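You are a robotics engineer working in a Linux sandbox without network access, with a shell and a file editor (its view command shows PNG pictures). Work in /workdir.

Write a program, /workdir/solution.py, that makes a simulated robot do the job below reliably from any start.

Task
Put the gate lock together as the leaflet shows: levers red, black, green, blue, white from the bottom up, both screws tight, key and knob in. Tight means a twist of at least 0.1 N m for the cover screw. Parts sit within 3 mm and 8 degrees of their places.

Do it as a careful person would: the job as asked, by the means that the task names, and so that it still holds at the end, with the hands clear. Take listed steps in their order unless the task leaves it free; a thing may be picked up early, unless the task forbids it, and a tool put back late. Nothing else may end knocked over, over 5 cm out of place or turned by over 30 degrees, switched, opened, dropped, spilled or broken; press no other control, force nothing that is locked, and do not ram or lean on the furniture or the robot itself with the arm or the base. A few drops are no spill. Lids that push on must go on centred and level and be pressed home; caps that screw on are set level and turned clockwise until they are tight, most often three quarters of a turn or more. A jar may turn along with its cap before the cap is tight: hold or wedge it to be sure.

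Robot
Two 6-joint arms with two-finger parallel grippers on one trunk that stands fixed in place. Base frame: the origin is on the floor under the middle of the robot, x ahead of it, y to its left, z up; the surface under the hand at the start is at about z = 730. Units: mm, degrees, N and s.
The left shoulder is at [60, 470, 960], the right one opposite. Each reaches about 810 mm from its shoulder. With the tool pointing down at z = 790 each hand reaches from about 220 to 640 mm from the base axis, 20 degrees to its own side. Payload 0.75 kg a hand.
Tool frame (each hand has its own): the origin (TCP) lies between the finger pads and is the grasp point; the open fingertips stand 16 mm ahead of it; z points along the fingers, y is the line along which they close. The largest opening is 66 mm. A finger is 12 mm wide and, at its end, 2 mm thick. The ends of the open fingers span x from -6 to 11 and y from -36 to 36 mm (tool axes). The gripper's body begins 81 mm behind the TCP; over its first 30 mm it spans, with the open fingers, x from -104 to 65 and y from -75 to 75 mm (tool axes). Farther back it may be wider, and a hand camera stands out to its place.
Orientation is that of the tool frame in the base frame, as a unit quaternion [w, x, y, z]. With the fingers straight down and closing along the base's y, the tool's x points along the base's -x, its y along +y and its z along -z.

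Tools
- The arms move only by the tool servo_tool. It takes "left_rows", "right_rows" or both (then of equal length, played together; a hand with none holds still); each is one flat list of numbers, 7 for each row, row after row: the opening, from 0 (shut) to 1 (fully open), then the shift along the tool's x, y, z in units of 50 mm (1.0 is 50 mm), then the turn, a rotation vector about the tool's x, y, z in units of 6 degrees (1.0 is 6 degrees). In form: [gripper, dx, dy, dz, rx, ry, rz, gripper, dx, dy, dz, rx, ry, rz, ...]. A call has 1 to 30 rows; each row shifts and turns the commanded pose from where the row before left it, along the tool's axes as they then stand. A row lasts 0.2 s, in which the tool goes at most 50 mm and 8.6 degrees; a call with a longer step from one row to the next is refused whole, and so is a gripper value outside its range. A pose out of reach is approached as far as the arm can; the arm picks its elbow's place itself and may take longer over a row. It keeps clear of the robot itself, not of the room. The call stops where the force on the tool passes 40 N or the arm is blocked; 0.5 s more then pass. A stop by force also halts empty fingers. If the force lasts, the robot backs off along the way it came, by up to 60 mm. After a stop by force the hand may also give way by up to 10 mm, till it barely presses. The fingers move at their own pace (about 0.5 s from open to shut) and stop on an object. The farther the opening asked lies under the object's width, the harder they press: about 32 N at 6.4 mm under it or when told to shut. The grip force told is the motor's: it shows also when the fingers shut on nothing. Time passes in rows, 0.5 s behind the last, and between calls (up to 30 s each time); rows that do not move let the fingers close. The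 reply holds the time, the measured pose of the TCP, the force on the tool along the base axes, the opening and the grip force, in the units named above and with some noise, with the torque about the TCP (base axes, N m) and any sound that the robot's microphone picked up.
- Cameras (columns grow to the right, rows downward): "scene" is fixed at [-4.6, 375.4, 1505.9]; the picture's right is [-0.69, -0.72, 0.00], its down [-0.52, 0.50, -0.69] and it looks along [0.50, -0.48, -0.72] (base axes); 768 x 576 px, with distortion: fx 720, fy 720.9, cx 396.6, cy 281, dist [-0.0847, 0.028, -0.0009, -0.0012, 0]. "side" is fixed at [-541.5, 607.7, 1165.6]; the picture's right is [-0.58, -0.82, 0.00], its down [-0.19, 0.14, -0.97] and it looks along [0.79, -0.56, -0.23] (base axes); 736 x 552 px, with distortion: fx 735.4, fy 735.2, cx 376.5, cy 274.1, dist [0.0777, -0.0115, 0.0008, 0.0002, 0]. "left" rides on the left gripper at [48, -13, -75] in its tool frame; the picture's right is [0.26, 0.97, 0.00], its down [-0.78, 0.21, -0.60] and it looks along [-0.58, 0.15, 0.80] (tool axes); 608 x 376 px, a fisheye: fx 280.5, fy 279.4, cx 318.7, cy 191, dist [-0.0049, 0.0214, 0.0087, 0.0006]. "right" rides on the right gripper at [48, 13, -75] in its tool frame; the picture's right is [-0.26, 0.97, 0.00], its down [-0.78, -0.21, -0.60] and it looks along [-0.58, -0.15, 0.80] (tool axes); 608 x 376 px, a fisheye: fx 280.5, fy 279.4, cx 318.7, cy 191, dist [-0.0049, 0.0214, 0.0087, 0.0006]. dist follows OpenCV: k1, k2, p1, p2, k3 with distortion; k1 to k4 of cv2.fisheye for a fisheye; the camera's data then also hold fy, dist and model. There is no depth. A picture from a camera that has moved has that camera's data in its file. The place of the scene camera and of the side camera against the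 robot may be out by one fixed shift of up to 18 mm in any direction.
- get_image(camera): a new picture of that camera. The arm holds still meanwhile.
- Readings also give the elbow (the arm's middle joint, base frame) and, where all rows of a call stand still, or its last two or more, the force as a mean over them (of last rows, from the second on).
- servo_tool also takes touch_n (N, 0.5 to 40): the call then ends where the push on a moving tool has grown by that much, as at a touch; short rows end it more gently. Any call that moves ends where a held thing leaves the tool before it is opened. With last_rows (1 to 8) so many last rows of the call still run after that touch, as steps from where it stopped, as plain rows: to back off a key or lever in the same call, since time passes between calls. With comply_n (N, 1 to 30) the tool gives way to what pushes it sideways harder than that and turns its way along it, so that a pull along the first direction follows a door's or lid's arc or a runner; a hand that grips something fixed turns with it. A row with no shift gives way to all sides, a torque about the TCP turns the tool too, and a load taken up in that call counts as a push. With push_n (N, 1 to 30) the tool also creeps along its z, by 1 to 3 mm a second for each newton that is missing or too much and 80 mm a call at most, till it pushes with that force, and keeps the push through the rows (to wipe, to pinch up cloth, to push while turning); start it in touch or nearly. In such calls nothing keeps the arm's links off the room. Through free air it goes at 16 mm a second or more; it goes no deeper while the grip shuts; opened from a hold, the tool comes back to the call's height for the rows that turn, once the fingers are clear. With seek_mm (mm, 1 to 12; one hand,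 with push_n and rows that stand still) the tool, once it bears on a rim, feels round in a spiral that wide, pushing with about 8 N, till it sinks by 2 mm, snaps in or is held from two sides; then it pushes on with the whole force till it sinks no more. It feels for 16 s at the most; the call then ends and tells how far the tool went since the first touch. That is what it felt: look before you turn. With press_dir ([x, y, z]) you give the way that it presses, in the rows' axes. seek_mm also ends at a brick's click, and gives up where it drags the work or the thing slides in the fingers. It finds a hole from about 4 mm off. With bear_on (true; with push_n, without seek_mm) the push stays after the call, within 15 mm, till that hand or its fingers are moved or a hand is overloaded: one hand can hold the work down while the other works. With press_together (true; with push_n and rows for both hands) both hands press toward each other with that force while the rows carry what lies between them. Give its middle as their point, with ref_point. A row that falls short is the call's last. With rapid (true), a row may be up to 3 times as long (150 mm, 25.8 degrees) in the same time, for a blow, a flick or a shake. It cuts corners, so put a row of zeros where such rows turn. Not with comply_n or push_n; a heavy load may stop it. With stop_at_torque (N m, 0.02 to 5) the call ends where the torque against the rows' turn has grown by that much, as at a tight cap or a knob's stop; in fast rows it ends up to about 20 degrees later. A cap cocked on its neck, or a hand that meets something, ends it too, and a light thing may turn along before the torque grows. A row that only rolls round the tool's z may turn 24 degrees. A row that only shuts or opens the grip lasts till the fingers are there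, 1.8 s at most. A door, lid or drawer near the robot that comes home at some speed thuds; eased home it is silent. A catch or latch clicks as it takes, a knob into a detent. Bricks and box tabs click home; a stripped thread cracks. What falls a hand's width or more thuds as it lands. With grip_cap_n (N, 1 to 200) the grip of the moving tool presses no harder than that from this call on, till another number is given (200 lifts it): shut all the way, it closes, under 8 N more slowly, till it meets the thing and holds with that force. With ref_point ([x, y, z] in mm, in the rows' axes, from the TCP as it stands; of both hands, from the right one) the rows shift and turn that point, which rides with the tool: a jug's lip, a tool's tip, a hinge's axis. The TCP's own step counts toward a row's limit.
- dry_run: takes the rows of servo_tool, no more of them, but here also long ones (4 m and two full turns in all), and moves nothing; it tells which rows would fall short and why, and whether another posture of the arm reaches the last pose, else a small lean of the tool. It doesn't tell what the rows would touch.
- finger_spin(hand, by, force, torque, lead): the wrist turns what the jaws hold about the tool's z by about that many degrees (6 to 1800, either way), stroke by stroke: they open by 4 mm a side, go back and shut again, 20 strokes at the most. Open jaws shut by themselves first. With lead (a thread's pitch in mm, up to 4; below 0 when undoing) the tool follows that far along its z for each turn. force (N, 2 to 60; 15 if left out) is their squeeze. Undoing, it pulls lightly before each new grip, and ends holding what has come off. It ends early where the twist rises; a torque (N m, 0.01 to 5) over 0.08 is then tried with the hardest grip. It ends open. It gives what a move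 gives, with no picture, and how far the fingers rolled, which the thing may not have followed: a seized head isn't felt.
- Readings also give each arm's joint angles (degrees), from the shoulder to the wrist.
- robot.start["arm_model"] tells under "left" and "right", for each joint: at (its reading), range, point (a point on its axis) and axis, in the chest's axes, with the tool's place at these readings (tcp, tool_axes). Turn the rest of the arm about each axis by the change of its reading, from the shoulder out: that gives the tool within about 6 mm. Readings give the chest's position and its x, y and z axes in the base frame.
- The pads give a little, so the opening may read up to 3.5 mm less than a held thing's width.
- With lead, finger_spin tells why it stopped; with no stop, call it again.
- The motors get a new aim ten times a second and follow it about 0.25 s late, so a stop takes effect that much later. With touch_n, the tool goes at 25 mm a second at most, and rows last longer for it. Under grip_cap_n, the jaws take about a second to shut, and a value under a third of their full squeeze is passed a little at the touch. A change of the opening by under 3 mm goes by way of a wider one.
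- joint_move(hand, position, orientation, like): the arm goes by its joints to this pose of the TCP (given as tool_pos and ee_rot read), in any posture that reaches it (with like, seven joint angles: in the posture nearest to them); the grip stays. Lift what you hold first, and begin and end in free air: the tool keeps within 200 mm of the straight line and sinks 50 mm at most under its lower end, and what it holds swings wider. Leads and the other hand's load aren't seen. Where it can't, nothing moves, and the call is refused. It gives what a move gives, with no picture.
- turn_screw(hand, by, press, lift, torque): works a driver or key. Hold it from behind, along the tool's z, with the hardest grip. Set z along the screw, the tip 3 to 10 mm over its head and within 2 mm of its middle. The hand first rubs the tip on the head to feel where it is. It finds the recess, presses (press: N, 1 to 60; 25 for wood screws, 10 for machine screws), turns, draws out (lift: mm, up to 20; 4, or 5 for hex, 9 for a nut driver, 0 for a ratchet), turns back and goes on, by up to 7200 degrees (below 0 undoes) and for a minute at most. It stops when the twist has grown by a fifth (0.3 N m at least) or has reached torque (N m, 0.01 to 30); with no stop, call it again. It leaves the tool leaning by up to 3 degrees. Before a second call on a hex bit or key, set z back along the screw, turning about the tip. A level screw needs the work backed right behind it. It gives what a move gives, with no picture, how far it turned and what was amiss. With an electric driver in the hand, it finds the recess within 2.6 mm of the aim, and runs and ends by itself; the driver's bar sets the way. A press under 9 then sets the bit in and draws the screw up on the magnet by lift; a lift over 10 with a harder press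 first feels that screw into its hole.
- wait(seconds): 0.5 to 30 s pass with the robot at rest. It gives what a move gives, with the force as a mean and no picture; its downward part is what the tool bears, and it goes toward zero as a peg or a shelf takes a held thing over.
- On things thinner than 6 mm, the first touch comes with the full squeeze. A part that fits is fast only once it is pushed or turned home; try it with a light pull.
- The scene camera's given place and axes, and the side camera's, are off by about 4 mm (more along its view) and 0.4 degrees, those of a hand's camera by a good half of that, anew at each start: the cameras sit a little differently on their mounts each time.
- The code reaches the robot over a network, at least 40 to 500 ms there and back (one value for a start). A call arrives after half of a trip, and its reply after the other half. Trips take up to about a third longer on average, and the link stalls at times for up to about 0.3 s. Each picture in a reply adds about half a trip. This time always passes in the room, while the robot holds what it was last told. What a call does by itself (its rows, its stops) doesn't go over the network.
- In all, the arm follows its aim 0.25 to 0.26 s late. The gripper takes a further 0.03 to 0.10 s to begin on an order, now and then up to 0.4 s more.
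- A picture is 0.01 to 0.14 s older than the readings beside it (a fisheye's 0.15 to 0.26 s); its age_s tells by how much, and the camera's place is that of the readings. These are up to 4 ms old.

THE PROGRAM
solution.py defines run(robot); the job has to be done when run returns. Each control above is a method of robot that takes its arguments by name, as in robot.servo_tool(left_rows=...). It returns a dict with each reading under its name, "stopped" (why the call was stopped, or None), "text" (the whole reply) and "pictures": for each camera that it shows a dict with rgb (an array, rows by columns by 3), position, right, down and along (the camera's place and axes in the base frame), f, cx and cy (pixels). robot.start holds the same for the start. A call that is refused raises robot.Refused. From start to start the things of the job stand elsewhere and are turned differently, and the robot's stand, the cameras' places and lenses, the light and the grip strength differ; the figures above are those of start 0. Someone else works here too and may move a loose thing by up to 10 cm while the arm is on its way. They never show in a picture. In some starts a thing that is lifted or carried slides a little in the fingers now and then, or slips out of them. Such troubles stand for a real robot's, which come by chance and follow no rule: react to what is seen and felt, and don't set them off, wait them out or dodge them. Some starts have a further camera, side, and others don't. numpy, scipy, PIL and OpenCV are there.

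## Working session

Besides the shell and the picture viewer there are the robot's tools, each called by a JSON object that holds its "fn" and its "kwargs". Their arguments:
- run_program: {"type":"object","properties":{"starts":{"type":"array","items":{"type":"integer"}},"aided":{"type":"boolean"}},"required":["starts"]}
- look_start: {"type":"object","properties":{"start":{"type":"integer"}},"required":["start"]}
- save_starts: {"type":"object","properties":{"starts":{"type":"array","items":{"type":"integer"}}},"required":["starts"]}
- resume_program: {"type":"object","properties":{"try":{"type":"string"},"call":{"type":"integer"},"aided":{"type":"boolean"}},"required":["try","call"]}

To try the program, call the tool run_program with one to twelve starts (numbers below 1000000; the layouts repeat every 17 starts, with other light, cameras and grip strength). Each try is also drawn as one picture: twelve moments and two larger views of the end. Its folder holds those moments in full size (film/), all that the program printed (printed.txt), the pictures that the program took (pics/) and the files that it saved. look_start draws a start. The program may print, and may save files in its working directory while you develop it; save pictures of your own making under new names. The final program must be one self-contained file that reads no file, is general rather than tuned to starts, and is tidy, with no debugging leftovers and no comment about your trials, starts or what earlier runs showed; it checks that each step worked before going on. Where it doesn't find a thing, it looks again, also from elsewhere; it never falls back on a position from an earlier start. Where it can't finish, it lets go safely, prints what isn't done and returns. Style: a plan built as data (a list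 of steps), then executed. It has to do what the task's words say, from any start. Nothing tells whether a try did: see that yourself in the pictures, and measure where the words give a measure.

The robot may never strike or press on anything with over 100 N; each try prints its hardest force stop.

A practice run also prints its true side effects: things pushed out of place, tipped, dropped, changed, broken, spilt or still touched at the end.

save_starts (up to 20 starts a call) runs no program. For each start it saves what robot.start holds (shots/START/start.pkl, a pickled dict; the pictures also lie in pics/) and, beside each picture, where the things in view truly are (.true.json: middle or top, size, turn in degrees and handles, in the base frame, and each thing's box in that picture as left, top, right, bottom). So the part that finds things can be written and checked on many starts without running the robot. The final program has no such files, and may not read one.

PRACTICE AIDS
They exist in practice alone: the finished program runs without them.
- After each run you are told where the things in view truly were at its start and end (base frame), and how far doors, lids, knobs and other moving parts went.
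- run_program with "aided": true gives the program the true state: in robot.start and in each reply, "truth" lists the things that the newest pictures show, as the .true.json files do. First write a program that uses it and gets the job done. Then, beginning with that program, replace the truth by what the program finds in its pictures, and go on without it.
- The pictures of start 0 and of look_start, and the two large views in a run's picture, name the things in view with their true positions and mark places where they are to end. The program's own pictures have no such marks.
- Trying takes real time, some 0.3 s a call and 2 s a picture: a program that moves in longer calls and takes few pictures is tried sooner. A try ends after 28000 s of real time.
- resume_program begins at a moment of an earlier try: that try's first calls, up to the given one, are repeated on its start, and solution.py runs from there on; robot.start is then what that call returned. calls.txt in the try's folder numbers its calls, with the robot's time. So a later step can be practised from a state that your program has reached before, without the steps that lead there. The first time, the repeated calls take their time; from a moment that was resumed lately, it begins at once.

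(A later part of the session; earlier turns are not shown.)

```bash
cd /workdir; cat src/10_geometry.py src/50_arm.py
```

```text
"""Put the gate lock together with two arms, guided by the hand cameras.

Every thing is a small solid model that is found by its colours and then fitted to the edges in a
picture. The same fits calibrate the arms. Poses are 4x4 matrices, in mm and degrees.
"""
import functools
import itertools
import math
from dataclasses import dataclass, field

import cv2
import numpy as np
from scipy.spatial.transform import Rotation

TABLE = 730.0


# ---------------------------------------------------------------- geometry

def frame(rotation=None, position=(0, 0, 0)):
    pose = np.eye(4)
    pose[:3, 3] = position
    if rotation is not None:
        pose[:3, :3] = rotation
    return pose


def shift(x=0, y=0, z=0):
    return frame(None, (x, y, z))


def turn(axis, degrees):
    i, j = {"x": (1, 2), "y": (2, 0), "z": (0, 1)}[axis]
    c, s = math.cos(math.radians(degrees)), math.sin(math.radians(degrees))
    pose = np.eye(4)
    pose[i, i], pose[i, j], pose[j, i], pose[j, j] = c, -s, s, c
    return pose


def inv(pose):
    return frame(pose[:3, :3].T, -pose[:3, :3].T @ pose[:3, 3])


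def apply(pose, points):
    return np.asarray(points, float) @ pose[:3, :3].T + pose[:3, 3]


def twist(x):
    """The pose for a shift and a rotation vector."""
    return frame(cv2.Rodrigues(np.radians(x[3:]))[0], x[:3])


def untwist(pose):
    return np.r_[pose[:3, 3], np.degrees(Rotation.from_matrix(pose[:3, :3]).as_rotvec())]


def adjoint(pose):
    """Carries small twists from the pose's own axes into those that it is given in."""
    rotation = pose[:3, :3]
    matrix = np.zeros((6, 6))
    matrix[:3, :3] = matrix[3:, 3:] = rotation
    matrix[:3, 3:] = np.radians(np.cross(pose[:3, 3], rotation.T).T)
    return matrix


def unit(vectors):
    return vectors / (np.linalg.norm(vectors, axis=-1, keepdims=True) + 1e-12)


def angle(a, b):
    return math.degrees(math.acos(np.clip(a @ b, -1, 1)))


def heading(pose):
    return math.degrees(math.atan2(pose[1, 0], pose[0, 0]))


def level(pose, height):
    return shift(*pose[:2, 3], height) @ turn("z", heading(pose))


def raised(pose, by):
    return shift(z=by) @ pose


def swung(pose, point, degrees):
    """Turned about the upright axis through a point."""
    return shift(*point) @ turn("z", degrees) @ shift(*-point) @ pose


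def rescale(value, low, high):
    """0 at low, 1 at high, clipped."""
    return np.clip((value - low) / (high - low), 0, 1)


UP = np.array([0.0, 0.0, 1.0])
DOWN = turn("y", 180)


# ---------------------------------------------------------------- kinematics

SHOULDERS = {"left": (60, 470, 960), "right": (60, -470, 960)}
UPPER_ARM, FOREARM, HAND, ELBOW_OFFSET = 305.9, 300.0, 199.8, 11.3
JOINT_LOW = np.array([-170, -100, 24, -115, 10, -170])
JOINT_HIGH = np.array([170, 70, 140, 115, 121, 170])
JOINT_AXES = (2, 1, 1, 2, 1, 2)
JOINT_SIGNS = {"left": (-1, 1, 1, -1, 1, -1), "right": (1, 1, 1, 1, 1, 1)}


def joint_frames(hand, q):
    """The frames of the six joints, then that of the tool."""
    links = (turn("z", q[0]), turn("y", q[1] + ELBOW_OFFSET),
             shift(z=UPPER_ARM) @ turn("y", q[2] - ELBOW_OFFSET), turn("z", q[3]),
             shift(z=FOREARM) @ turn("y", q[4]), turn("z", q[5]), shift(z=HAND))
    return list(itertools.accumulate(links, np.matmul, initial=shift(*SHOULDERS[hand])))[1:]


def forward(hand, q):
    return joint_frames(hand, q)[-1]


def wrist_reach(hand, pose):
    """The wrist's place as seen from the shoulder."""
    return pose[:3, 3] - HAND * pose[:3, 2] - SHOULDERS[hand]


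def bearing(hand, point):
    x, y, _ = point - SHOULDERS[hand]
    return math.degrees(math.atan2(y, x))


def reach(hand, point):
    return np.linalg.norm((point - SHOULDERS[hand])[:2])


def inverse(hand, pose):
    """Joint angles, elbow up; the arm is stretched toward a pose that lies too far."""
    wrist = wrist_reach(hand, pose)
    d = np.clip(np.linalg.norm(wrist), 50, UPPER_ARM + FOREARM - 0.01)
    base = math.degrees(math.atan2(wrist[1], wrist[0]))
    lean = angle(unit(wrist), UP)
    upper = lean - math.degrees(math.acos((UPPER_ARM**2 + d * d - FOREARM**2) / (2 * UPPER_ARM * d)))
    lower = lean + math.degrees(math.acos((FOREARM**2 + d * d - UPPER_ARM**2) / (2 * FOREARM * d)))
    m = (turn("z", base) @ turn("y", lower))[:3, :3].T @ pose[:3, :3]
    return np.array([base, upper - ELBOW_OFFSET, lower - upper + ELBOW_OFFSET,
                     math.degrees(math.atan2(m[1, 2], m[0, 2])), angle(m[:, 2], UP),
                     math.degrees(math.atan2(m[2, 1], -m[2, 0]))])


def joint_margin(hand, pose):
    """How many degrees the nearest joint limit is off; below zero where the pose is out of reach."""
    q = inverse(hand, pose)
    return min(np.min(q - JOINT_LOW), np.min(JOINT_HIGH - q))


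# ---------------------------------------------------------------- the arms

OPENING = 66.0
LIFTING_LIMIT = 1.58        # under a greater load the shoulder can hold and lower, but not lift
STILL = np.array([0.04, 0.03, 0.06, 0.06, 0.03, 0.1])      # smaller turns of the joints aren't attempted
# Unknown errors of an arm: joint zeros, give under load, the hand's seat and the shoulder's place.
ERROR_SIGMA = np.r_[1.5, 1.5, 1.5, 3, 3, 3, 0.01, 0.6, 0.6, 1, 1, 0.01, 0.4, 0.4, 0.4, 0.2, 0.2, 0.2, 2, 2, 3]


NO_PAYLOAD = 0.0, (0, 0, 0)


def joint_twists(hand, q, payload=NO_PAYLOAD):
    """The twist that a degree of each joint gives (6 x 6, base axes), and the load that each bears.

    The payload is a mass in kg and its place in the tool's axes.
    """
    frames = joint_frames(hand, q)
    axes = np.array([f[:3, k] for f, k in zip(frames, JOINT_AXES)])
    places = np.array([f[:3, 3] for f in frames[:6]])
    masses = ((1, 0.35, places[2]), (3, 0.35, places[4]), (5, 0.8, apply(frames[6], (0, 0, -120))),
              (5, payload[0], apply(frames[6], payload[1])))
    levers = sum(mass * (np.arange(6) <= last)[:, None] * (place - places) for last, mass, place in masses)
    load = (levers[:, 0] * axes[:, 1] - levers[:, 1] * axes[:, 0]) / 600
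    return np.r_[np.radians(np.cross(places, axes)).T, axes.T], load


class Lag:
    """A Kalman filter for how far the soft joints trail their aim.

    Its state: each joint's friction and sag, and the twist by which the robot's own aim lies off ours.
    """
    FRICTION = np.array([0.17, 0.21, 0.16, 0.1, 0.19, 0.09])
    LOADED_FRICTION = np.array([0.0, 0.57, 0.48, 0.4, 0.45, 0.0])
    SAG = np.array([0.0, 1.2, 0.75, 1.0, 1.0, 0.0])
    JITTER = np.repeat([0.5, 0.1], 3)

    def __init__(self, hand):
        self.hand, self.payload = hand, NO_PAYLOAD
        self.state = np.r_[np.ones(6), -self.SAG, np.zeros(6)]
        self.covariance = np.diag(np.repeat([0.15, 0.15, 0], 6) ** 2)

    def terms(self, q, direction):
        twists, load = joint_twists(self.hand, q, self.payload)
        friction = direction * (self.FRICTION + self.LOADED_FRICTION * np.abs(load))
        steady = np.linalg.solve(twists.T @ twists + 1e-3 * np.eye(6), twists.T)
        return np.c_[np.diag(friction), np.diag(load), steady]

    def predict(self, q, direction):
        return self.terms(q, direction) @ self.state

    def lose_aim(self, q):
        """The robot's aim is only known to within the joints' friction."""
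        spread = joint_twists(self.hand, q)[0] * (0.15, 0.4, 0.3, 0.1, 0.15, 0.1)
        self.state[12:], self.covariance[12:], self.covariance[:, 12:] = 0, 0, 0
        self.covariance[12:, 12:] = spread @ spread.T

    def wander(self, pose, sigma):
        spread = adjoint(pose) * sigma
        self.covariance[12:, 12:] += spread @ spread.T

    def learn(self, q, direction, lag):
        """From the joints that were meant to move."""
        terms, lag = self.terms(q, direction)[direction != 0], lag[direction != 0]
        jitter = terms[:, 12:] @ adjoint(forward(self.hand, q)) * self.JITTER
        spread = self.covariance @ terms.T
        gain = spread @ np.linalg.inv(terms @ spread + jitter @ jitter.T + 0.03**2 * np.eye(len(terms)))
        self.state += gain @ np.clip(lag - terms @ self.state, -2, 2)
        self.covariance -= gain @ spread.T


class Arm:
    """One arm. Joint angles are as the readings tell them; poses are true ones, after calibration."""

    def __init__(self, robot, hand):
        self.robot, self.hand = robot, hand
        self.errors = np.zeros(len(ERROR_SIGMA))
        self.read(robot.start)
        self.given_mount = inv(forward(hand, self.q)) @ self.camera_pose(robot.start["pictures"][hand])
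        self.mount = self.given_mount
        self.opening, self.held, self.held_width = OPENING, None, 0
        self.table_colour = None
        self.lag = Lag(hand)
        self.guess_aim()
        self.first_picture = Picture(self, robot.start["pictures"][hand])

    @staticmethod
    def camera_pose(data):
        axes = Rotation.from_matrix(np.array([data["right"], data["down"], data["along"]]).T)
        return frame(axes.as_matrix(), data["position"])

    def read(self, reply):
        """The joint readings are coarse; the tool's position refines them."""
        q = np.delete(reply[self.hand + "_joint angles"], 2) * JOINT_SIGNS[self.hand]
        pose = forward(self.hand, q)
        slopes = (adjoint(shift(*-pose[:3, 3])) @ joint_twists(self.hand, q)[0])[:3]
        misfit = np.array(reply[self.hand + "_tool_pos"]) - pose[:3, 3]
        self.q = q + slopes.T @ np.linalg.solve(slopes @ slopes.T + 2 * np.eye(3), misfit)
        self.width = reply[self.hand + "_width"]
        self.force = np.array(reply[self.hand + "_force"])
        self.twist = -np.dot(reply[self.hand + "_wrist_torque"], pose[:3, 2])
        self.reply = reply

    def look(self):
        data = self.robot.get_image(camera=self.hand)["pictures"][self.hand]
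        self.q = inverse(self.hand, self.camera_pose(data) @ inv(self.given_mount))
        return Picture(self, data)

    def true_pose(self, q):
        e = self.errors
        bent = q + e[:6] + e[6:12] * joint_twists(self.hand, q)[1]
        return shift(*e[18:]) @ forward(self.hand, bent) @ twist(e[12:18])

    def error_twists(self, q):
        """The twist of the tool that each of the errors gives, in base axes."""
        twists, load = joint_twists(self.hand, q)
        return np.c_[twists, twists * load, adjoint(self.true_pose(q)), np.eye(6)[:, :3]]

    @property
    def pose(self):
        return self.true_pose(self.q)

    def joints(self, pose):
        e = self.errors
        bent = inverse(self.hand, shift(*-e[18:]) @ pose @ inv(twist(e[12:18])))
        return bent - e[:6] - e[6:12] * joint_twists(self.hand, bent - e[:6])[1]

    def load(self, pose, payload):
        return joint_twists(self.hand, self.joints(pose), payload)[1][1]

    def offset_to(self, pose):
        return pose[:3, 3] - self.pose[:3, 3]

    def aim_for(self, q):
        return q + self.lag.predict(q, self.direction)

    def guess_aim(self):
        """At the start and after a stop the arm has sunk from its aim until friction holds it."""
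        self.direction = np.array([0, 0.9, 0.6, 0, 0, 0])
        self.lag.lose_aim(self.q)
        self.aim = self.aim_for(self.q)

    def row_count(self, start, goal, pace=49):
        step = untwist(inv(forward(self.hand, start)) @ forward(self.hand, goal))
        return step, max(1, math.ceil(max(np.linalg.norm(step[:3]) / pace, np.linalg.norm(step[3:]) / 8.5)))

    def rows_to(self, aim):
        step, count = self.row_count(self.aim, aim)
        if count > 1:
            return [row for part in np.linspace(self.aim, aim, count + 1)[1:] for row in self.rows_to(part)]
        self.aim = aim
        self.lag.wander(forward(self.hand, aim), np.repeat([math.hypot(0.27, np.linalg.norm(step[:3]) / 90), 0.04], 3))
        return [np.r_[step[:3] / 50, step[3:] / 6]]

    def play(self, rows, **options):
        """Returns why the robot stopped, or None."""
        for k in range(0, len(rows), 30):
            flat = [float(value) for row in rows[k:k + 30] for value in (self.opening / OPENING, *row)]
            self.read(self.robot.servo_tool(**{self.hand + "_rows": flat}, **options))
            if self.reply["stopped"]:
                self.guess_aim()
                return self.reply["stopped"]
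        return "the arm didn't follow" if np.abs(self.aim - self.q).max() > 12 else None

    def send(self, aims, rest=0, **options):
        return self.play([row for aim in aims for row in self.rows_to(aim)] + [np.zeros(6)] * rest, **options)

    def roll(self, degrees, pace=24, **options):
        """Turn only the last joint."""
        count = math.ceil(abs(degrees) / pace)
        self.aim = self.aim + np.eye(6)[5] * degrees
        self.lag.wander(self.pose, np.repeat([0.27, 0.04], 3) * math.sqrt(count))
        return self.play([np.eye(6)[5] * degrees / count / 6] * count, **options)

    def follow(self, path, pace=45, rest=0, free=True):
        """Go through joint angles at pace mm a row, taking up each joint's friction where it turns back.

        A move through free air also teaches how the joints lag.
        """
        q, aims, run = self.q, [], np.zeros(6)
        for goal in path:
            change = goal - q
            self.direction = np.sign(change) * (np.abs(change) > STILL)
            run = np.where(run * change > 0, run, 0) + change
            count = self.row_count(q, goal, pace)[1]
            aims += list(np.linspace(self.aim_for(q), self.aim_for(goal), count + 1)[1:])
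            q = goal
        stopped = self.send(aims, rest)
        if free and not stopped:
            stuck = (run + self.q - q) * self.direction < 0.03
            self.lag.learn(self.q, self.direction, self.aim - self.q + 0.08 * stuck * self.direction)
        return stopped

    def line(self, *poses, **options):
        """Move along straight lines through the poses."""
        path, here = [], self.pose
        for pose in poses:
            step = untwist(inv(here) @ pose)
            count = max(1, math.ceil(np.linalg.norm(step[:3]) / 44))
            path += [self.joints(here @ twist(step * k / count)) for k in range(1, count + 1)]
            here = pose
        return self.follow(path, **options)

    def press(self, force, depth, **options):
        """Creep straight down by at least about this depth, unless a push of this force stops it."""
        start, lower = forward(self.hand, self.q), self.joints(raised(self.pose, -10))
        down = unit(forward(self.hand, lower)[:3, 3] - start[:3, 3])
        stopped = self.send([], int(np.clip(depth / 2.2 + 1.5, 1, 30)), push_n=force,
                            press_dir=(down @ start[:3, :3]).tolist(), **options)
        if not stopped:
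            moved = forward(self.hand, self.q)[:3, 3] - start[:3, 3]
            sideways = 2 if "seek_mm" in options else 0.3
            self.aim = inverse(self.hand, shift(*moved) @ forward(self.hand, self.aim))
            self.lag.wander(shift(*start[:3, 3]), (sideways, sideways, 3, 0.05, 0.05, 0.05))
        return stopped

    def hold(self, thing, width=0):
        self.held, self.held_width = thing, width
        self.lag.payload = NO_PAYLOAD if thing is None else thing.payload(thing.local)

    def grip(self, opening):
        self.opening = float(np.clip(opening, 0, OPENING))
        return self.send([], rest=1)
```

```bash
cd /workdir; cat src/55_calibration.py src/60_parts.py src/70_scene.py
```

```text
# ---------------------------------------------------------------- calibration

UNEXPLAINED = np.array([0.3, 0.3, 0.3, 0.2, 0.2, 0.2])   # what the arm's model leaves over, at the tool


def seat_camera(arm, pictures):
    """Find where the camera sits on the hand, from the fingers in its pictures."""
    fingers, shifts = finger_pair(pictures[0].width), []
    for picture in pictures:
        guess = Guess(fingers, picture.tool, picture.pose, (2, 2, 3, 0.2, 0.2, 0.2), behind_fingers=False)
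        fit = guess.refine([picture], reaches=(16, 12, 8, 5, 3, 2, 2))
        shifts.append((fit.score, untwist(inv(fit.pose) @ picture.pose @ inv(arm.given_mount))))
    best = max(score for score, _ in shifts)
    arm.mount = twist(np.median([x for score, x in shifts if score > 0.85 * best], 0)) @ arm.given_mount


@dataclass(eq=False)
class Landmark:
    """A thing while it lies level at a known height and isn't moved."""
    pose: np.ndarray


class Calibration:
    """Least squares over all sightings of landmarks, for the arms' errors and the landmarks' places."""

    def __init__(self, arms):
        self.arms, self.sightings = list(arms), []
        self.covariance = np.diag(np.tile(ERROR_SIGMA, len(self.arms)) ** 2)

    def columns(self, arm):
        return np.arange(len(ERROR_SIGMA)) + self.arms.index(arm) * len(ERROR_SIGMA)

    def doubt(self, picture, pose):
        """How far off a thing at this pose may seem in the picture, in its own axes."""
        slopes = adjoint(inv(pose)) @ picture.arm.error_twists(picture.q)
        columns = self.columns(picture.arm)
        return np.sqrt(np.diag(slopes @ self.covariance[np.ix_(columns, columns)] @ slopes.T)
                       + adjoint(inv(pose) @ picture.tool) ** 2 @ UNEXPLAINED**2)

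    def add(self, picture, landmark, fit):
        seen, information = inv(picture.tool) @ fit.pose, fit.information / 4
        carry = adjoint(seen)
        slack = carry.T @ np.diag(UNEXPLAINED**-2) @ carry
        weight = information - information @ np.linalg.solve(information + slack, information)
        self.sightings.append((picture.arm, picture.q, landmark, seen, weight))

    def solve(self, rounds=2):
        landmarks = list(dict.fromkeys(sighting[2] for sighting in self.sightings))
        count, level = len(self.covariance), [0, 1, 5]
        prior = np.r_[np.tile(ERROR_SIGMA, len(self.arms)) ** -2, np.full(3 * len(landmarks), 1e-4)]
        for _ in range(rounds):
            errors = np.concatenate([arm.errors for arm in self.arms] + [np.zeros(3 * len(landmarks))])
            rows = []
            for arm, q, landmark, seen, weight in self.sightings:
                back = inv(landmark.pose)
                rows.append((np.r_[self.columns(arm), count + 3 * landmarks.index(landmark) + np.arange(3)],
                             np.c_[adjoint(back) @ arm.error_twists(q), -np.eye(6)[:, level]],
                             untwist(back @ arm.true_pose(q) @ seen), weight))
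            step = None
            for _ in range(4):
                normal, gradient = np.diag(prior), prior * errors
                for columns, slopes, misfit, weight in rows:
                    left = np.zeros(6) if step is None else misfit + slopes @ step[columns]
                    weighted = slopes.T @ weight / (1 + left @ weight @ left / 12)
                    normal[np.ix_(columns, columns)] += weighted @ slopes
                    gradient[columns] += weighted @ misfit
                step = -np.linalg.solve(normal, gradient)
            for arm in self.arms:
                arm.errors = arm.errors + step[self.columns(arm)]
            for landmark, (x, y, yaw) in zip(landmarks, step[count:].reshape(-1, 3)):
                landmark.pose = landmark.pose @ shift(x, y) @ turn("z", yaw)
        self.covariance = np.linalg.inv(normal)[:count, :count]


# ---------------------------------------------------------------- parts and how to hold them

FINGERTIP = shift(3.8, 0, 16)      # the middle of the fingers' end edges, in the tool's axes
ANY_TURN = tuple(range(0, 360, 15))
LEANS = (-20, -10, 0, 7, 14, 21, 28, 35, 42, 49, 56)


@dataclass(eq=False)
class Grasp:
    pose: np.ndarray    # of the tool, in the part's axes
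    width: float
    cost: float


def grasps(point, width, azimuths=(0, 180), leans=LEANS, depth=0, floor=0.0, best=5, cost=0):
    """Fingertips at a depth past a point of the part; at azimuth 0 they close along y and lean toward x."""
    x, y, z = point
    return [Grasp(shift(x, y, max(z, floor + 5 * abs(math.sin(math.radians(lean))))) @ turn("z", azimuth)
                  @ turn("y", -lean) @ DOWN @ shift(z=depth) @ inv(FINGERTIP), width,
                  cost + (abs(lean - best) / 25) ** 3)
            for azimuth in azimuths for lean in leans]


@dataclass(eq=False)
class Thing:
    name: str
    shape: Shape
    grasps: list = field(default_factory=list)
    turns: tuple = (0,)             # turns about its z that leave it the same
    rests: tuple = (frame(),)       # how it may stand on the table or on its stand
    wobble: tuple = 0               # how far from such a rest it may be
    nearly_round: bool = False      # its turn shows only from close by
    mass: float = 0.0
    centre: tuple = (0, 0, 0)       # of its mass
    stand: object = None            # the thing that it may stick in
    holder: object = None           # the arm or the thing that carries it
    local: np.ndarray = None        # its pose on the holder, else in the base frame
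    landmark: Landmark = None
    last_seen: np.ndarray = None    # where it was when it was lost
    home: np.ndarray = None         # where it was found

    @property
    def pose(self):
        """None while it isn't known."""
        if self.holder is None:
            return self.local
        carrier = self.holder.pose
        return None if carrier is None else carrier @ self.local

    def put(self, pose, holder=None):
        self.holder = holder
        self.local = pose if holder is None else inv(holder.pose) @ pose

    def lose(self):
        if self.pose is not None:
            self.last_seen = apply(self.pose, self.shape.middle)
        self.holder = self.local = self.landmark = None

    def carries(self, other):
        return other is self or isinstance(other.holder, Thing) and self.carries(other.holder)

    def distance(self, a, b):
        return np.linalg.norm((apply(a, self.shape.middle) - apply(b, self.shape.middle))[:2])

    def alike(self, a, b):
        """Whether two poses differ by less than a fit can make up for."""
        points = self.shape.corners
        return any(np.abs(apply(a, points) - apply(b @ turn("z", degrees), points)).max() < 8 + self.shape.radius / 8
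                   for degrees in self.turns)

    def payload(self, in_hand):
        return self.mass, apply(in_hand, self.centre)


LEVERS = {"red": (5.9, -2), "black": (1.4, -7), "green": (4.4, -4), "blue": (2.8, -8), "white": (7.3, -3)}


def lock_parts():
    """Everything that is looked for, the most striking first."""
    wall_grasps = [grasp for x in (-40, -20, 20, 40) for y in (-58, 58)
                   for grasp in grasps((x, y, 19), 4, leans=LEANS[:7])]
    lever_grasps = (grasps((12, 0, -1), 30, floor=-0.8)
                    + grasps((9.5, -3, 0), 41.1, (90, 270), LEANS[:-3], floor=-0.8, cost=2))
    key_grasps = grasps((0, 0, 68), 5.8, (90, 270), depth=-9, best=15) + grasps((0, 0, 68), 35.7, depth=4, cost=3)
    on_stand, block = (shift(z=14), frame()), Thing("key block", KEY_BLOCK, turns=(0, 180))
    return [
        Thing("case", CASE, wall_grasps),
        *(Thing(colour + " lever", lever(colour, *form), lever_grasps, rests=on_stand, mass=0.05, centre=(25, 0, 2))
          for colour, form in LEVERS.items()),
        Thing("cover", COVER, grasps((-18, 32, 4.5), 32, (210, 30), LEANS[:7], floor=3.4), rests=on_stand,
              wobble=(0, 0, 4, 4, 4, 0), mass=0.45),
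        Thing("bolt", BOLT, grasps((31, 0, 15), 25.4), mass=0.33, centre=(35, 0, 10)),
        Thing("latch", LATCH, grasps((37, 0, 17), 17.5), mass=0.2, centre=(17, 0, 9)),
        Thing("knob", KNOB, grasps((0, 0, 57), 46, range(0, 90, 15), depth=5, best=28), (0, 90, 180, 270),
              wobble=(0, 0, 4, 3, 3, 0), nearly_round=True, mass=0.3, centre=(0, 0, 55)),
        block,
        Thing("key", KEY, key_grasps, rests=(), wobble=(0, 0, 1, 2, 2, 0), mass=0.05, centre=(0, 0, 40), stand=block),
        Thing("follower", FOLLOWER, grasps((0, 0, 19), 20.4, ANY_TURN), nearly_round=True, mass=0.06),
        Thing("ring", RING, grasps((0, 0, 4), 18.4, (0,), floor=1.5), ANY_TURN),
        *(Thing(name, SCREW, grasps((0, 0, 21.5), 11, (0,), depth=3, best=10), ANY_TURN)
          for name in ("first screw", "second screw"))]


@functools.cache
def hand_points(width):
    """Points on the fingers and the gripper's body, for clearances."""
    tip, root = finger_pieces(1)[0][0][::-1]
    outline = [np.r_[ring, (ring + np.roll(ring, 1, 0))[1::2] / 2] for ring in (tip, root)]
    finger = np.concatenate([outline[0] + (outline[1] - outline[0]) * d / 73
                             for d in (0, 3, 6, 9, 12, 16, 20, 25, 31, 38, 48, 60, 73)]) + (0, width / 2, 0)
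    rail = itertools.product((-24, 24), range(-75, 76, 15), (-78,))
    cameras = [(x, y, z) for x, z in ((40, -80), (55, -73), (66, -85), (-45, -88), (-75, -108), (-112, -98))
               for y in (-26, -13, 0, 13, 26)]
    wrist = itertools.product((-30, 30), (-30, 0, 30), (-110, -140, -170, -200))
    return np.r_[finger, finger * (1, -1, 1), [*rail, *cameras, *wrist]]


# ---------------------------------------------------------------- the scene

FOUND = 0.3     # the least share of its edges that must show for a thing to count as found from afar
SEEN = 0.42     # the same from close by


class Scene:
    """Where everything is, as far as the pictures have shown."""

    def __init__(self, arms):
        self.arms = arms
        self.calibration = Calibration(arms)
        self.things = {thing.name: thing for thing in lock_parts()}
        self.clutter = None

    def solids(self, *but):
        return [(thing.shape, thing.pose) for thing in self.things.values()
                if thing.pose is not None and thing not in but]

    def obstacles(self, *but):
        """The clutter, and all but some things and what they carry."""
        left_out = [other for other in self.things.values() for thing in but if thing and thing.carries(other)]
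        return self.solids(*left_out) + ([(self.clutter, frame())] if self.clutter else [])

    @staticmethod
    def clearance(points, solids, least):
        """The distance of the points from the solids, where it is less than the least so far."""
        for shape, pose in solids:
            local = apply(inv(pose), points)
            near = local[np.linalg.norm(local - shape.middle, axis=1) < shape.radius + max(least, 0)]
            if len(near):
                least = min(least, shape.distance(near).min())
        return least

    def guess(self, thing, picture, slack):
        """A thing may be off by slack about its middle, and by what the calibration leaves open."""
        pose = thing.pose
        pivot = frame(pose[:3, :3] if pose[2, 2] > 0.9 else None, apply(pose, thing.shape.middle))
        sigma = np.hypot(self.calibration.doubt(picture, pivot), slack)
        return Guess(thing.shape, pose, pivot, sigma, self.solids(thing))

    def best_views(self, thing, pictures):
        """The pictures that show a fair part of a thing, each with the length of its edges."""
        solids = self.solids(thing)
        views = [(picture.outline(thing.shape, thing.pose, solids + picture.fingers())[3].sum(), picture)
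                 for picture in pictures]
        most = max(length for length, _ in views)
        return sorted((view for view in views if view[0] > 0.2 * most), key=lambda view: -view[0])

    def candidates(self, thing, pictures, wanted):
        """Distinct poses worth a closer look: in its stand, and where the colours agree and there is room."""
        solids, chosen = self.solids(), []
        for agreement, pose in TopView(pictures, solids).proposals(thing):
            if len(chosen) == 10 or chosen and agreement < 0.75 * chosen[0][0]:
                break
            near = [other for _, other in chosen if thing.distance(pose, other) < thing.shape.radius]
            if (len(near) < 4 and not any(thing.alike(pose, other) for other in near) and wanted(pose)
                    and self.clearance(apply(pose, thing.shape.corners), solids, 0) > -4):
                chosen.append((agreement, pose))
        if thing.stand and thing.stand.pose is not None:
            chosen += [(1, thing.stand.pose @ turn("z", degrees) @ KEY_IN_BLOCK) for degrees in thing.stand.turns]
        return chosen

    def find(self, thing, pictures, wanted=lambda pose: True):
        """Look for a lost thing, and take the candidate that its colours and edges bear out best."""
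        slack = np.hypot((2.5, 2.5, 0.3, 0.3, 0.3, yaw_step(thing.shape) / 3), thing.wobble)
        tried = []
        for agreement, pose in self.candidates(thing, pictures, wanted):
            thing.put(pose)
            views = self.best_views(thing, pictures)[:3]
            support = sum(self.guess(thing, picture, slack).search([picture], keep=2).support for _, picture in views)
            tried.append((support / (40 + sum(length for length, _ in views)), agreement, pose))
        score, _, pose = max(tried, key=lambda entry: entry[0] * entry[1], default=(0, 0, None))
        thing.put(pose if score > FOUND else None)
        if score > FOUND:
            self.settle(thing, pictures, slack)
            thing.home = thing.pose
        return score > FOUND

    def find_all(self, pictures):
        """The large things go first, to calibrate the arms; then everything is looked for in the sharper views."""
        for least in (60, 0):
            for thing in self.things.values():
                thing.lose()
            for thing in self.things.values():
                if thing.shape.radius > least:
                    self.find(thing, pictures, lambda pose: abs(pose[2, 3] - TABLE - thing.rests[0][2, 3]) < 1)
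        self.clutter = Clutter(pictures, self.solids())

    def settle(self, thing, pictures, slack):
        """Fit a found thing in all pictures; a large one that lies level also calibrates the arms."""
        views, rest = [picture for _, picture in self.best_views(thing, pictures)], thing.pose
        steady = rest[2, 2] > 0.9 and not np.any(thing.wobble)
        if not steady or thing.shape.radius < 30:
            thing.put(self.guess(thing, views[0], slack).search(views[:5]).pose)
            thing.landmark = Landmark(level(thing.pose, rest[2, 3])) if steady else None
            return
        thing.landmark = Landmark(rest)
        for picture in views:
            fit = self.guess(thing, picture, slack).search([picture])
            if fit.score > 0.5 and fit.support > 100:
                self.calibration.add(picture, thing.landmark, fit)
                self.calibration.solve(1)
                thing.put(thing.landmark.pose)
                for other in pictures:
                    other.update()
        for other in self.things.values():
            if other.landmark is not None and other.holder is None:
                other.put(other.landmark.pose)

    def see(self, thing, picture, slack=(2, 2, 0.3, 0.3, 0.3, 2)):
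        """Take a resting thing's pose from a picture, and improve the calibration with it."""
        fit = self.guess(thing, picture, slack).search([picture])
        if fit.score < SEEN or fit.support < 40:
            return False
        seen = inv(picture.tool) @ fit.pose
        if thing.landmark is not None:
            if thing.distance(fit.pose, thing.landmark.pose) > 3:
                thing.landmark = Landmark(level(fit.pose, thing.landmark.pose[2, 3]))
            self.calibration.add(picture, thing.landmark, fit)
            self.calibration.solve(1)
            picture.update()
        thing.put(picture.tool @ seen, thing.holder)
        return True

    def see_held(self, thing, picture):
        """Find how a part lies between the fingers; it may have slid or swung."""
        fits = [Guess(thing.shape, thing.pose, picture.tool @ FINGERTIP, sigma, self.solids(thing)).search([picture])
                for sigma in ((1, 0.4, 1, 1, 2, 1), (4, 0.5, 4, 2, 10, 2))]
        fit = fits[1] if fits[1].score > fits[0].score + 0.04 else fits[0]
        if fit.score > SEEN:
            thing.put(fit.pose, picture.arm)
        return fit.score > SEEN

    def see_turn(self, thing, picture):
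        """Find how a nearly round part is turned about its own axis."""
        poses = [thing.pose @ turn("z", degrees) for degrees in range(0, 360 // len(thing.turns), 10)]
        fits = [Guess(thing.shape, pose, pose @ shift(*thing.centre), (0.2, 0.2, 0.2, 1, 1, 6),
                      self.solids(thing)).refine([picture], reaches=(3, 2, 2)) for pose in poses]
        fits[0].score += 0.02
        thing.put(max(fits, key=lambda fit: fit.score).pose, thing.holder)
```

```bash
cd /workdir; cat src/75_routes.py src/80_skills.py
```

```text
# ---------------------------------------------------------------- choosing hands, grasps and ways

HOVER = 40          # how far above its grasp a hand looks at a part
RELEASE = 5         # how much wider than the part the fingers open inside the case


class Setback(Exception):
    """A step didn't work this time."""


@dataclass
class Move:
    """One hand takes a part by a grasp and brings it to a pose."""
    arm: Arm
    grasp: Grasp
    start: np.ndarray
    goal: np.ndarray
    cost: float
    final: bool


class Planner:
    def __init__(self, scene):
        self.scene = scene

    def pose_cost(self, arm, tool, width, payload, solids, squeeze=0):
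        """How awkward a hand's pose is; infinite where it is out of reach or has no room."""
        if np.linalg.norm(wrist_reach(arm.hand, tool)) > UPPER_ARM + FOREARM + 10:
            return math.inf
        qs = np.array([arm.joints(raised(tool, by)) for by in (0, HOVER)])
        margin = min((qs - JOINT_LOW).min(), (JOINT_HIGH - qs).min()) + squeeze
        if margin < 1.5:
            return math.inf
        points = apply(raised(tool, 1.5), hand_points(width + RELEASE))
        room = squeeze + self.scene.clearance(points, solids, 10) if points[:, 2].min() > TABLE - squeeze else 0
        overload = max(0, arm.load(tool, payload) + 0.04 - LIFTING_LIMIT)
        return math.inf if room < 0.3 else 8 / margin + 2 / room + (qs[0, 5] / 150) ** 2 + 30 * overload

    def holds(self, thing, pose, choices=None, without=None):
        """For each hand and grasp that can hold a part at a pose: the cost, and the best of its equal poses."""
        solids, found = self.scene.obstacles(thing, without), {}
        poses = [pose @ turn("z", degrees) for degrees in thing.turns]
        for arm, grasp in choices or itertools.product(self.scene.arms, thing.grasps):
            payload, squeeze = thing.payload(inv(grasp.pose)), 0 if grasp in thing.grasps else 2.5
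            costs = [self.pose_cost(arm, pose @ grasp.pose, grasp.width, payload, solids, squeeze) for pose in poses]
            if min(costs) < math.inf:
                found[arm, grasp] = min(costs) + grasp.cost / 2, poses[int(np.argmin(costs))]
        return dict(sorted(found.items(), key=lambda item: item[1][0]))

    def first_holds(self, thing):
        """How a part can be taken where it is; if it is in a hand already, that hold alone."""
        if isinstance(thing.holder, Arm):
            return {(thing.holder, Grasp(inv(thing.local), thing.holder.held_width, 0)): (0, thing.pose)}
        return self.holds(thing, thing.pose)

    @staticmethod
    def join(starts, goals, final=False):
        moves = [Move(*key, start, goals[key][1], cost + goals[key][0], final)
                 for key, (cost, start) in starts.items() if key in goals]
        return min(moves, key=lambda move: move.cost, default=None)

    def free_spots(self, thing):
        """Level poses of a part on the bare table, roomy ones between the arms first."""
        room, spots = gaps(~self.scene.clutter.bare | footprints(self.scene.solids(thing))), []
        outline = thing.shape.points[::len(thing.shape.points) // 80 + 1]
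        for x, y, yaw in itertools.product(range(270, 580, 25), range(-600, 351, 25),
                                           range(0, 360 // len(thing.turns), 45)):
            pose = shift(x, y, TABLE) @ turn("z", yaw) @ shift(*-thing.shape.middle[:2])
            gap = min(45, look_up(room, apply(pose, outline)).min())
            if gap > 16:
                spots.append((math.hypot(x - 360, 1.5 * y) - 4 * gap, pose))
        return [pose for _, pose in sorted(spots, key=lambda spot: spot[0])]

    def next_move(self, thing, goal):
        """The move to the goal, or to a spot from which the part can be taken up in a better way."""
        starts = self.first_holds(thing)
        best = starts and self.join(starts, self.holds(thing, goal, list(starts)), True)
        if not starts or best and best.cost < 8:
            return best or None
        least, goals = best.cost - 4 if best else math.inf, self.holds(thing, goal)
        for count, spot in enumerate(self.free_spots(thing) if goals else []):
            if best and count > 60:
                break
            first = self.join(starts, self.holds(thing, spot, list(starts)[:5]))
            second = first and self.join(self.holds(thing, spot, list(goals)[:5]), goals)
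            if second and first.cost + second.cost < least:
                best, least = first, first.cost + second.cost
        return best

    def move_aside(self, thing, away_from=None):
        """The move of a part to a free spot."""
        starts = self.first_holds(thing)
        for spot in self.free_spots(thing) if starts else []:
            if away_from is None or thing.distance(spot, away_from) > thing.shape.radius + 120:
                move = self.join(starts, self.holds(thing, spot, list(starts)[:5]))
                if move and move.cost < next(iter(starts.values()))[0] + 3:
                    return move
        return None

    def blocker(self, thing):
        """A loose part without which the hands could get at this one."""
        loose = [other for other in self.scene.things.values()
                 if other is not thing and other.mass and other.holder is None and other.pose is not None]
        for other in sorted(loose, key=lambda other: other.distance(other.pose, thing.pose))[:4]:
            if self.holds(thing, thing.pose, without=other):
                return other
        return None

    def slide(self, thing, cost, limit):
        """The cheapest shift of a thing over the table that runs into nothing and keeps it near its home."""
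        points, solids = apply(thing.pose, thing.shape.points[::5]), self.scene.obstacles(thing)
        least, steps = self.scene.clearance(points, solids, 6) - 0.5, [np.zeros(3)]
        for x, y in circle(0, 0, 1, 24):
            for step in np.outer(np.arange(4, 100, 4), (x, y, 0)):
                if self.scene.clearance(points + step, solids, 6) < least:
                    break
                if thing.distance(shift(*step) @ thing.pose, thing.home) < limit:
                    steps.append(step)
        return min(steps, key=lambda step: cost(step) + 0.1 * np.linalg.norm(step))

    def viewpoints(self, arm, point):
        """Poses from which a hand's camera looks down on a place from three sides."""
        for yaw in bearing(arm.hand, point) + np.array([-40, 40, 0]):
            poses = [shift(*point[:2], TABLE) @ turn("z", yaw) @ turn("y", lean) @ DOWN @ shift(25, 0, -210)
                     for lean in (15, 0, -15, -30, -40)]
            yield from [pose for pose in poses if joint_margin(arm.hand, pose) > 5 and pose[0, 3] < 560][:1]

    def stance(self, head, swings):
        """The hand and the pose, as upright as can be, that put the fingertips at a screw's head."""
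        for lean in range(2, 33, 2):
            for arm in sorted(self.scene.arms, key=lambda arm: reach(arm.hand, head)):
                pose = turn("z", bearing(arm.hand, head)) @ turn("y", -lean) @ DOWN
                poses = [shift(*head + by * UP) @ turn("z", swing) @ pose @ shift(z=-16)
                         for swing in swings for by in (0, HOVER)]
                if all((JOINT_LOW + 2 < arm.joints(pose)).all() for pose in poses):
                    return arm, pose
        raise Setback("the screw is out of reach")

    def route(self, arm, goal):
        """Joint angles that lead up, across and down to the goal, clear of everything."""
        points = hand_points(arm.width)[::3]
        if arm.held is not None:
            points = np.r_[points, apply(arm.held.local, arm.held.shape.points[::12])]
        solids, ends = self.scene.obstacles(arm.held), (arm.pose, goal)
        lows = [apply(pose, points)[:, 2].min() for pose in ends]
        for height in range(50, 200, 15):
            tops = [raised(pose, max(0, TABLE + height - low)) for pose, low in zip(ends, lows)]
            across = np.linspace(*(arm.joints(pose) for pose in tops), 14)
            if all(self.scene.clearance(apply(arm.true_pose(q), points), solids, 15) > 14 for q in across):
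                break
        up, down = ([arm.joints(raised(pose, by)) for by in np.arange(0, top[2, 3] - pose[2, 3], 30)]
                    for pose, top in zip(ends, tops))
        return up[1:] + [across[0], across[-1]] + down[::-1]

    def peek(self, arm, pose, base):
        """A pose beside the given one, no heavier to hold, from which the base shows past the part in the hand."""
        def showing(tool):
            camera, points = tool @ arm.mount, apply(base.pose, base.shape.points[::4])
            x, y, z = apply(inv(camera), points).T
            seen = (np.abs(x) < 1.4 * z) & (np.abs(y) < 0.75 * z)
            for shape, place in [(arm.held.shape, tool @ arm.held.local), *finger_shadows(tool, arm.width)]:
                seen &= ~shape.hides(apply(inv(place), camera[:3, 3]), apply(inv(place), points))
            return seen.sum()

        heaviest = max(LIFTING_LIMIT, arm.load(pose, arm.lag.payload) - 0.03)
        poses = [shift(x, y) @ pose for x, y in circle(0, 0, 110, 16)]
        return max((pose for pose in poses if joint_margin(arm.hand, pose) > 3
                    and arm.load(pose, arm.lag.payload) < heaviest), key=showing)


# ---------------------------------------------------------------- skills

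PARKING = {"left": shift(330, 440, 930) @ DOWN, "right": shift(330, -500, 930) @ DOWN}
# Places (x, y), headings and leans from which the hands' cameras cover the table.
OVERVIEWS = {
    "left": [(400, 100, 0, 15), (450, 160, 30, 15), (550, 220, 30, 0), (350, 330, 0, 15)],
    "right": [(300, -20, 0, 15), (500, -200, 0, 15), (500, -260, 60, 15), (500, -440, 60, 15), (300, -560, 90, 15)]}


class Hands:
    """Looking, picking and placing, each checked."""

    def __init__(self, robot):
        self.robot = robot
        self.arms = {hand: Arm(robot, hand) for hand in SHOULDERS}
        self.scene = Scene(list(self.arms.values()))
        self.planner = Planner(self.scene)

    @staticmethod
    def check(stopped):
        if stopped:
            raise Setback(stopped)

    def park(self, arm):
        if np.linalg.norm(arm.offset_to(PARKING[arm.hand])) > 60:
            self.check(arm.follow(self.planner.route(arm, PARKING[arm.hand])))

    def travel(self, arm, goal):
        for other in self.scene.arms:
            if other is not arm:
                self.park(other)
        self.check(arm.follow(self.planner.route(arm, goal), rest=1))

    def approach(self, arm, goal, heights):
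        """Come down through free air in steps, each making up for what the one before left."""
        for height in heights:
            self.check(arm.line(raised(goal, height)))

    def lower(self, arm, goal, force=3, **options):
        """Creep down to the goal's height. Returns how far above it something held the hand up."""
        left = -arm.offset_to(goal)[2]
        while left > 0.7:
            self.check(arm.press(force, left, **options))
            left, before = -arm.offset_to(goal)[2], left
            if before - left < 1 or options:
                break
        return left

    def lift(self, arm, height):
        self.check(arm.line(raised(arm.pose, 4), raised(arm.pose, height), pace=20, rest=1))

    # Looking

    def view(self, arm, pose):
        if arm.held is None:
            arm.opening = OPENING
        self.travel(arm, pose)
        return arm.look()

    def overview(self, arm):
        return [self.view(arm, shift(x, y, 960) @ turn("z", yaw) @ turn("y", lean) @ DOWN)
                for x, y, yaw, lean in OVERVIEWS[arm.hand]]

    def views_of(self, point):
        """Pictures of a place, taken one by one by the nearest free hand."""
        arm = min(self.scene.arms, key=lambda arm: (arm.held is not None, reach(arm.hand, point)))
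        return (self.view(arm, pose) for pose in self.planner.viewpoints(arm, point))

    def locate(self, name):
        """A thing, looked for if need be: around where it was, then all over the table, then again from elsewhere."""
        thing, pictures = self.scene.things[name], []
        if thing.pose is not None:
            return thing
        if thing.stand:
            thing.stand.lose()
            self.locate(thing.stand.name)
        if thing.last_seen is not None:
            pictures += self.views_of(thing.last_seen)
            if pictures and self.scene.find(thing, pictures, lambda pose: thing.distance(
                    pose, shift(*thing.last_seen - thing.shape.middle)) < 150):
                return thing
        pictures += [picture for arm in self.scene.arms if arm.held is None for picture in self.overview(arm)]
        if self.scene.find(thing, pictures):
            return thing
        for x, y in itertools.product((340, 600), (250, -50, -350)):
            pictures = pictures[-12:] + list(self.views_of(np.array([x, y, TABLE])))
            if self.scene.find(thing, pictures):
                return thing
        raise Setback(f"the {name} is nowhere to be seen")

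    def expect(self, thing, picture, *slack):
        if not self.scene.see(thing, picture, *slack):
            thing.lose()
            raise Setback(f"the {thing.name} isn't where it was")

    def look_at_held(self, arm):
        picture = arm.look()
        if not self.scene.see_held(arm.held, picture):
            raise Setback(f"the {arm.held.name} doesn't show between the fingers")
        return picture

    # Picking and placing

    def reach_for(self, thing, move):
        """Bring the open fingers around a part."""
        arm, grasp = move.arm, move.grasp
        thing.put(move.start, thing.holder)
        arm.opening = min(grasp.width + (RELEASE if thing.holder else 10), OPENING)
        self.travel(arm, raised(thing.pose @ grasp.pose, HOVER))
        picture = arm.look()
        self.expect(thing, picture, np.hypot((3, 3, 0.5, 0.5, 0.5, 3), np.divide(thing.wobble, 2)))
        goal = thing.pose @ grasp.pose
        if thing.nearly_round:
            self.scene.see_turn(thing, picture)
            move.grasp = Grasp(inv(thing.pose) @ goal, grasp.width, 0)
        self.approach(arm, goal, (26, 14, 5))
        for _ in range(3):
            self.check(arm.line(goal))
            if arm.offset_to(goal)[2] > -0.8:
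                return
        if arm.offset_to(goal)[2] < -2:
            self.lift(arm, HOVER)
            raise Setback(f"something holds the fingers off the {thing.name}")

    def take_hold(self, thing, move):
        self.reach_for(thing, move)
        arm, grasp = move.arm, move.grasp
        arm.grip(0)
        if not grips(arm, grasp.width):
            arm.grip(grasp.width + RELEASE)
            self.lift(arm, HOVER)
            raise Setback(f"the fingers missed the {thing.name}")
        thing.holder, thing.local = arm, squared_up(inv(arm.pose) @ thing.pose, grasp)
        thing.landmark = None
        arm.hold(thing, grasp.width)

    def drag(self, arm, step):
        """Slide what the hand holds over the table."""
        goal = shift(*step) @ arm.pose
        self.check(arm.line(goal, pace=5, rest=1, free=False))

    def pick(self, thing, move):
        """A part that is too heavy to lift so far out is first drawn nearer."""
        arm = move.arm
        self.take_hold(thing, move)
        if arm.load(arm.pose, arm.lag.payload) > LIFTING_LIMIT:
            self.drag(arm, self.planner.slide(thing, lambda step: 500 * max(
                LIFTING_LIMIT - 0.03, arm.load(shift(*step) @ arm.pose, arm.lag.payload)), 100))
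        self.lift(arm, 45)
        picture = self.look_at_held(arm)
        if thing.nearly_round:
            self.scene.see_turn(thing, picture)

    def let_go(self, arm, pose, holder=None):
        arm.grip(arm.held_width + RELEASE)
        arm.held.put(pose, holder)
        arm.hold(None)
        self.lift(arm, HOVER)

    def put_down(self, thing, move):
        """Set a part on the table, to take it up anew."""
        arm = move.arm
        self.travel(arm, raised(move.goal @ inv(thing.local), 25))
        self.look_at_held(arm)
        goal = move.goal @ inv(thing.local)
        self.approach(arm, goal, (14, 6))
        if self.lower(arm, goal) > 4:
            raise Setback(f"something lies where the {thing.name} was to be set down")
        self.let_go(arm, level(thing.pose, TABLE))
        thing.home = thing.pose

    def fetch(self, name, goal):
        """Get a part into a hand that can bring it to the goal, by way of the table if need be."""
        for _ in range(6):
            thing = self.locate(name)
            move = self.planner.next_move(thing, goal)
            if move is None:
                self.make_room(thing)
            elif thing.holder is not move.arm:
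                self.pick(thing, move)
            elif move.final:
                return move
            else:
                self.put_down(thing, move)
        raise Setback(f"no grasp brings the {name} to its place")

    def make_room(self, thing):
        other = None if isinstance(thing.holder, Arm) else self.planner.blocker(thing)
        move = other and self.planner.move_aside(other, thing.pose)
        if not move:
            if not isinstance(thing.holder, Arm):
                thing.lose()
            raise Setback(f"the hands can't get at the {thing.name} or its place")
        self.pick(other, move)
        self.put_down(other, move)

    def recover(self):
        """After a setback: note a part that has slipped out, and come clear of the work."""
        for arm in self.scene.arms:
            if arm.held is not None and not grips(arm, arm.held_width):
                arm.held.lose()
                arm.hold(None)
            if arm.held is None and arm.opening < arm.width:
                arm.grip(arm.width + RELEASE)
            if arm.pose[2, 3] < TABLE + 110:
                arm.line(raised(arm.pose, HOVER), pace=20, rest=1)


def grips(arm, width):
    return max(width - 4.5, 1.5) < arm.width < width + 2


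def squared_up(local, grasp):
    """A part's pose in the hand once the closing fingers have centred it."""
    x, _, z, _, swing, _ = untwist(inv(FINGERTIP) @ local @ grasp.pose @ FINGERTIP)
    return FINGERTIP @ twist(np.array([x, 0, z, 0, swing, 0])) @ inv(grasp.pose @ FINGERTIP)
```

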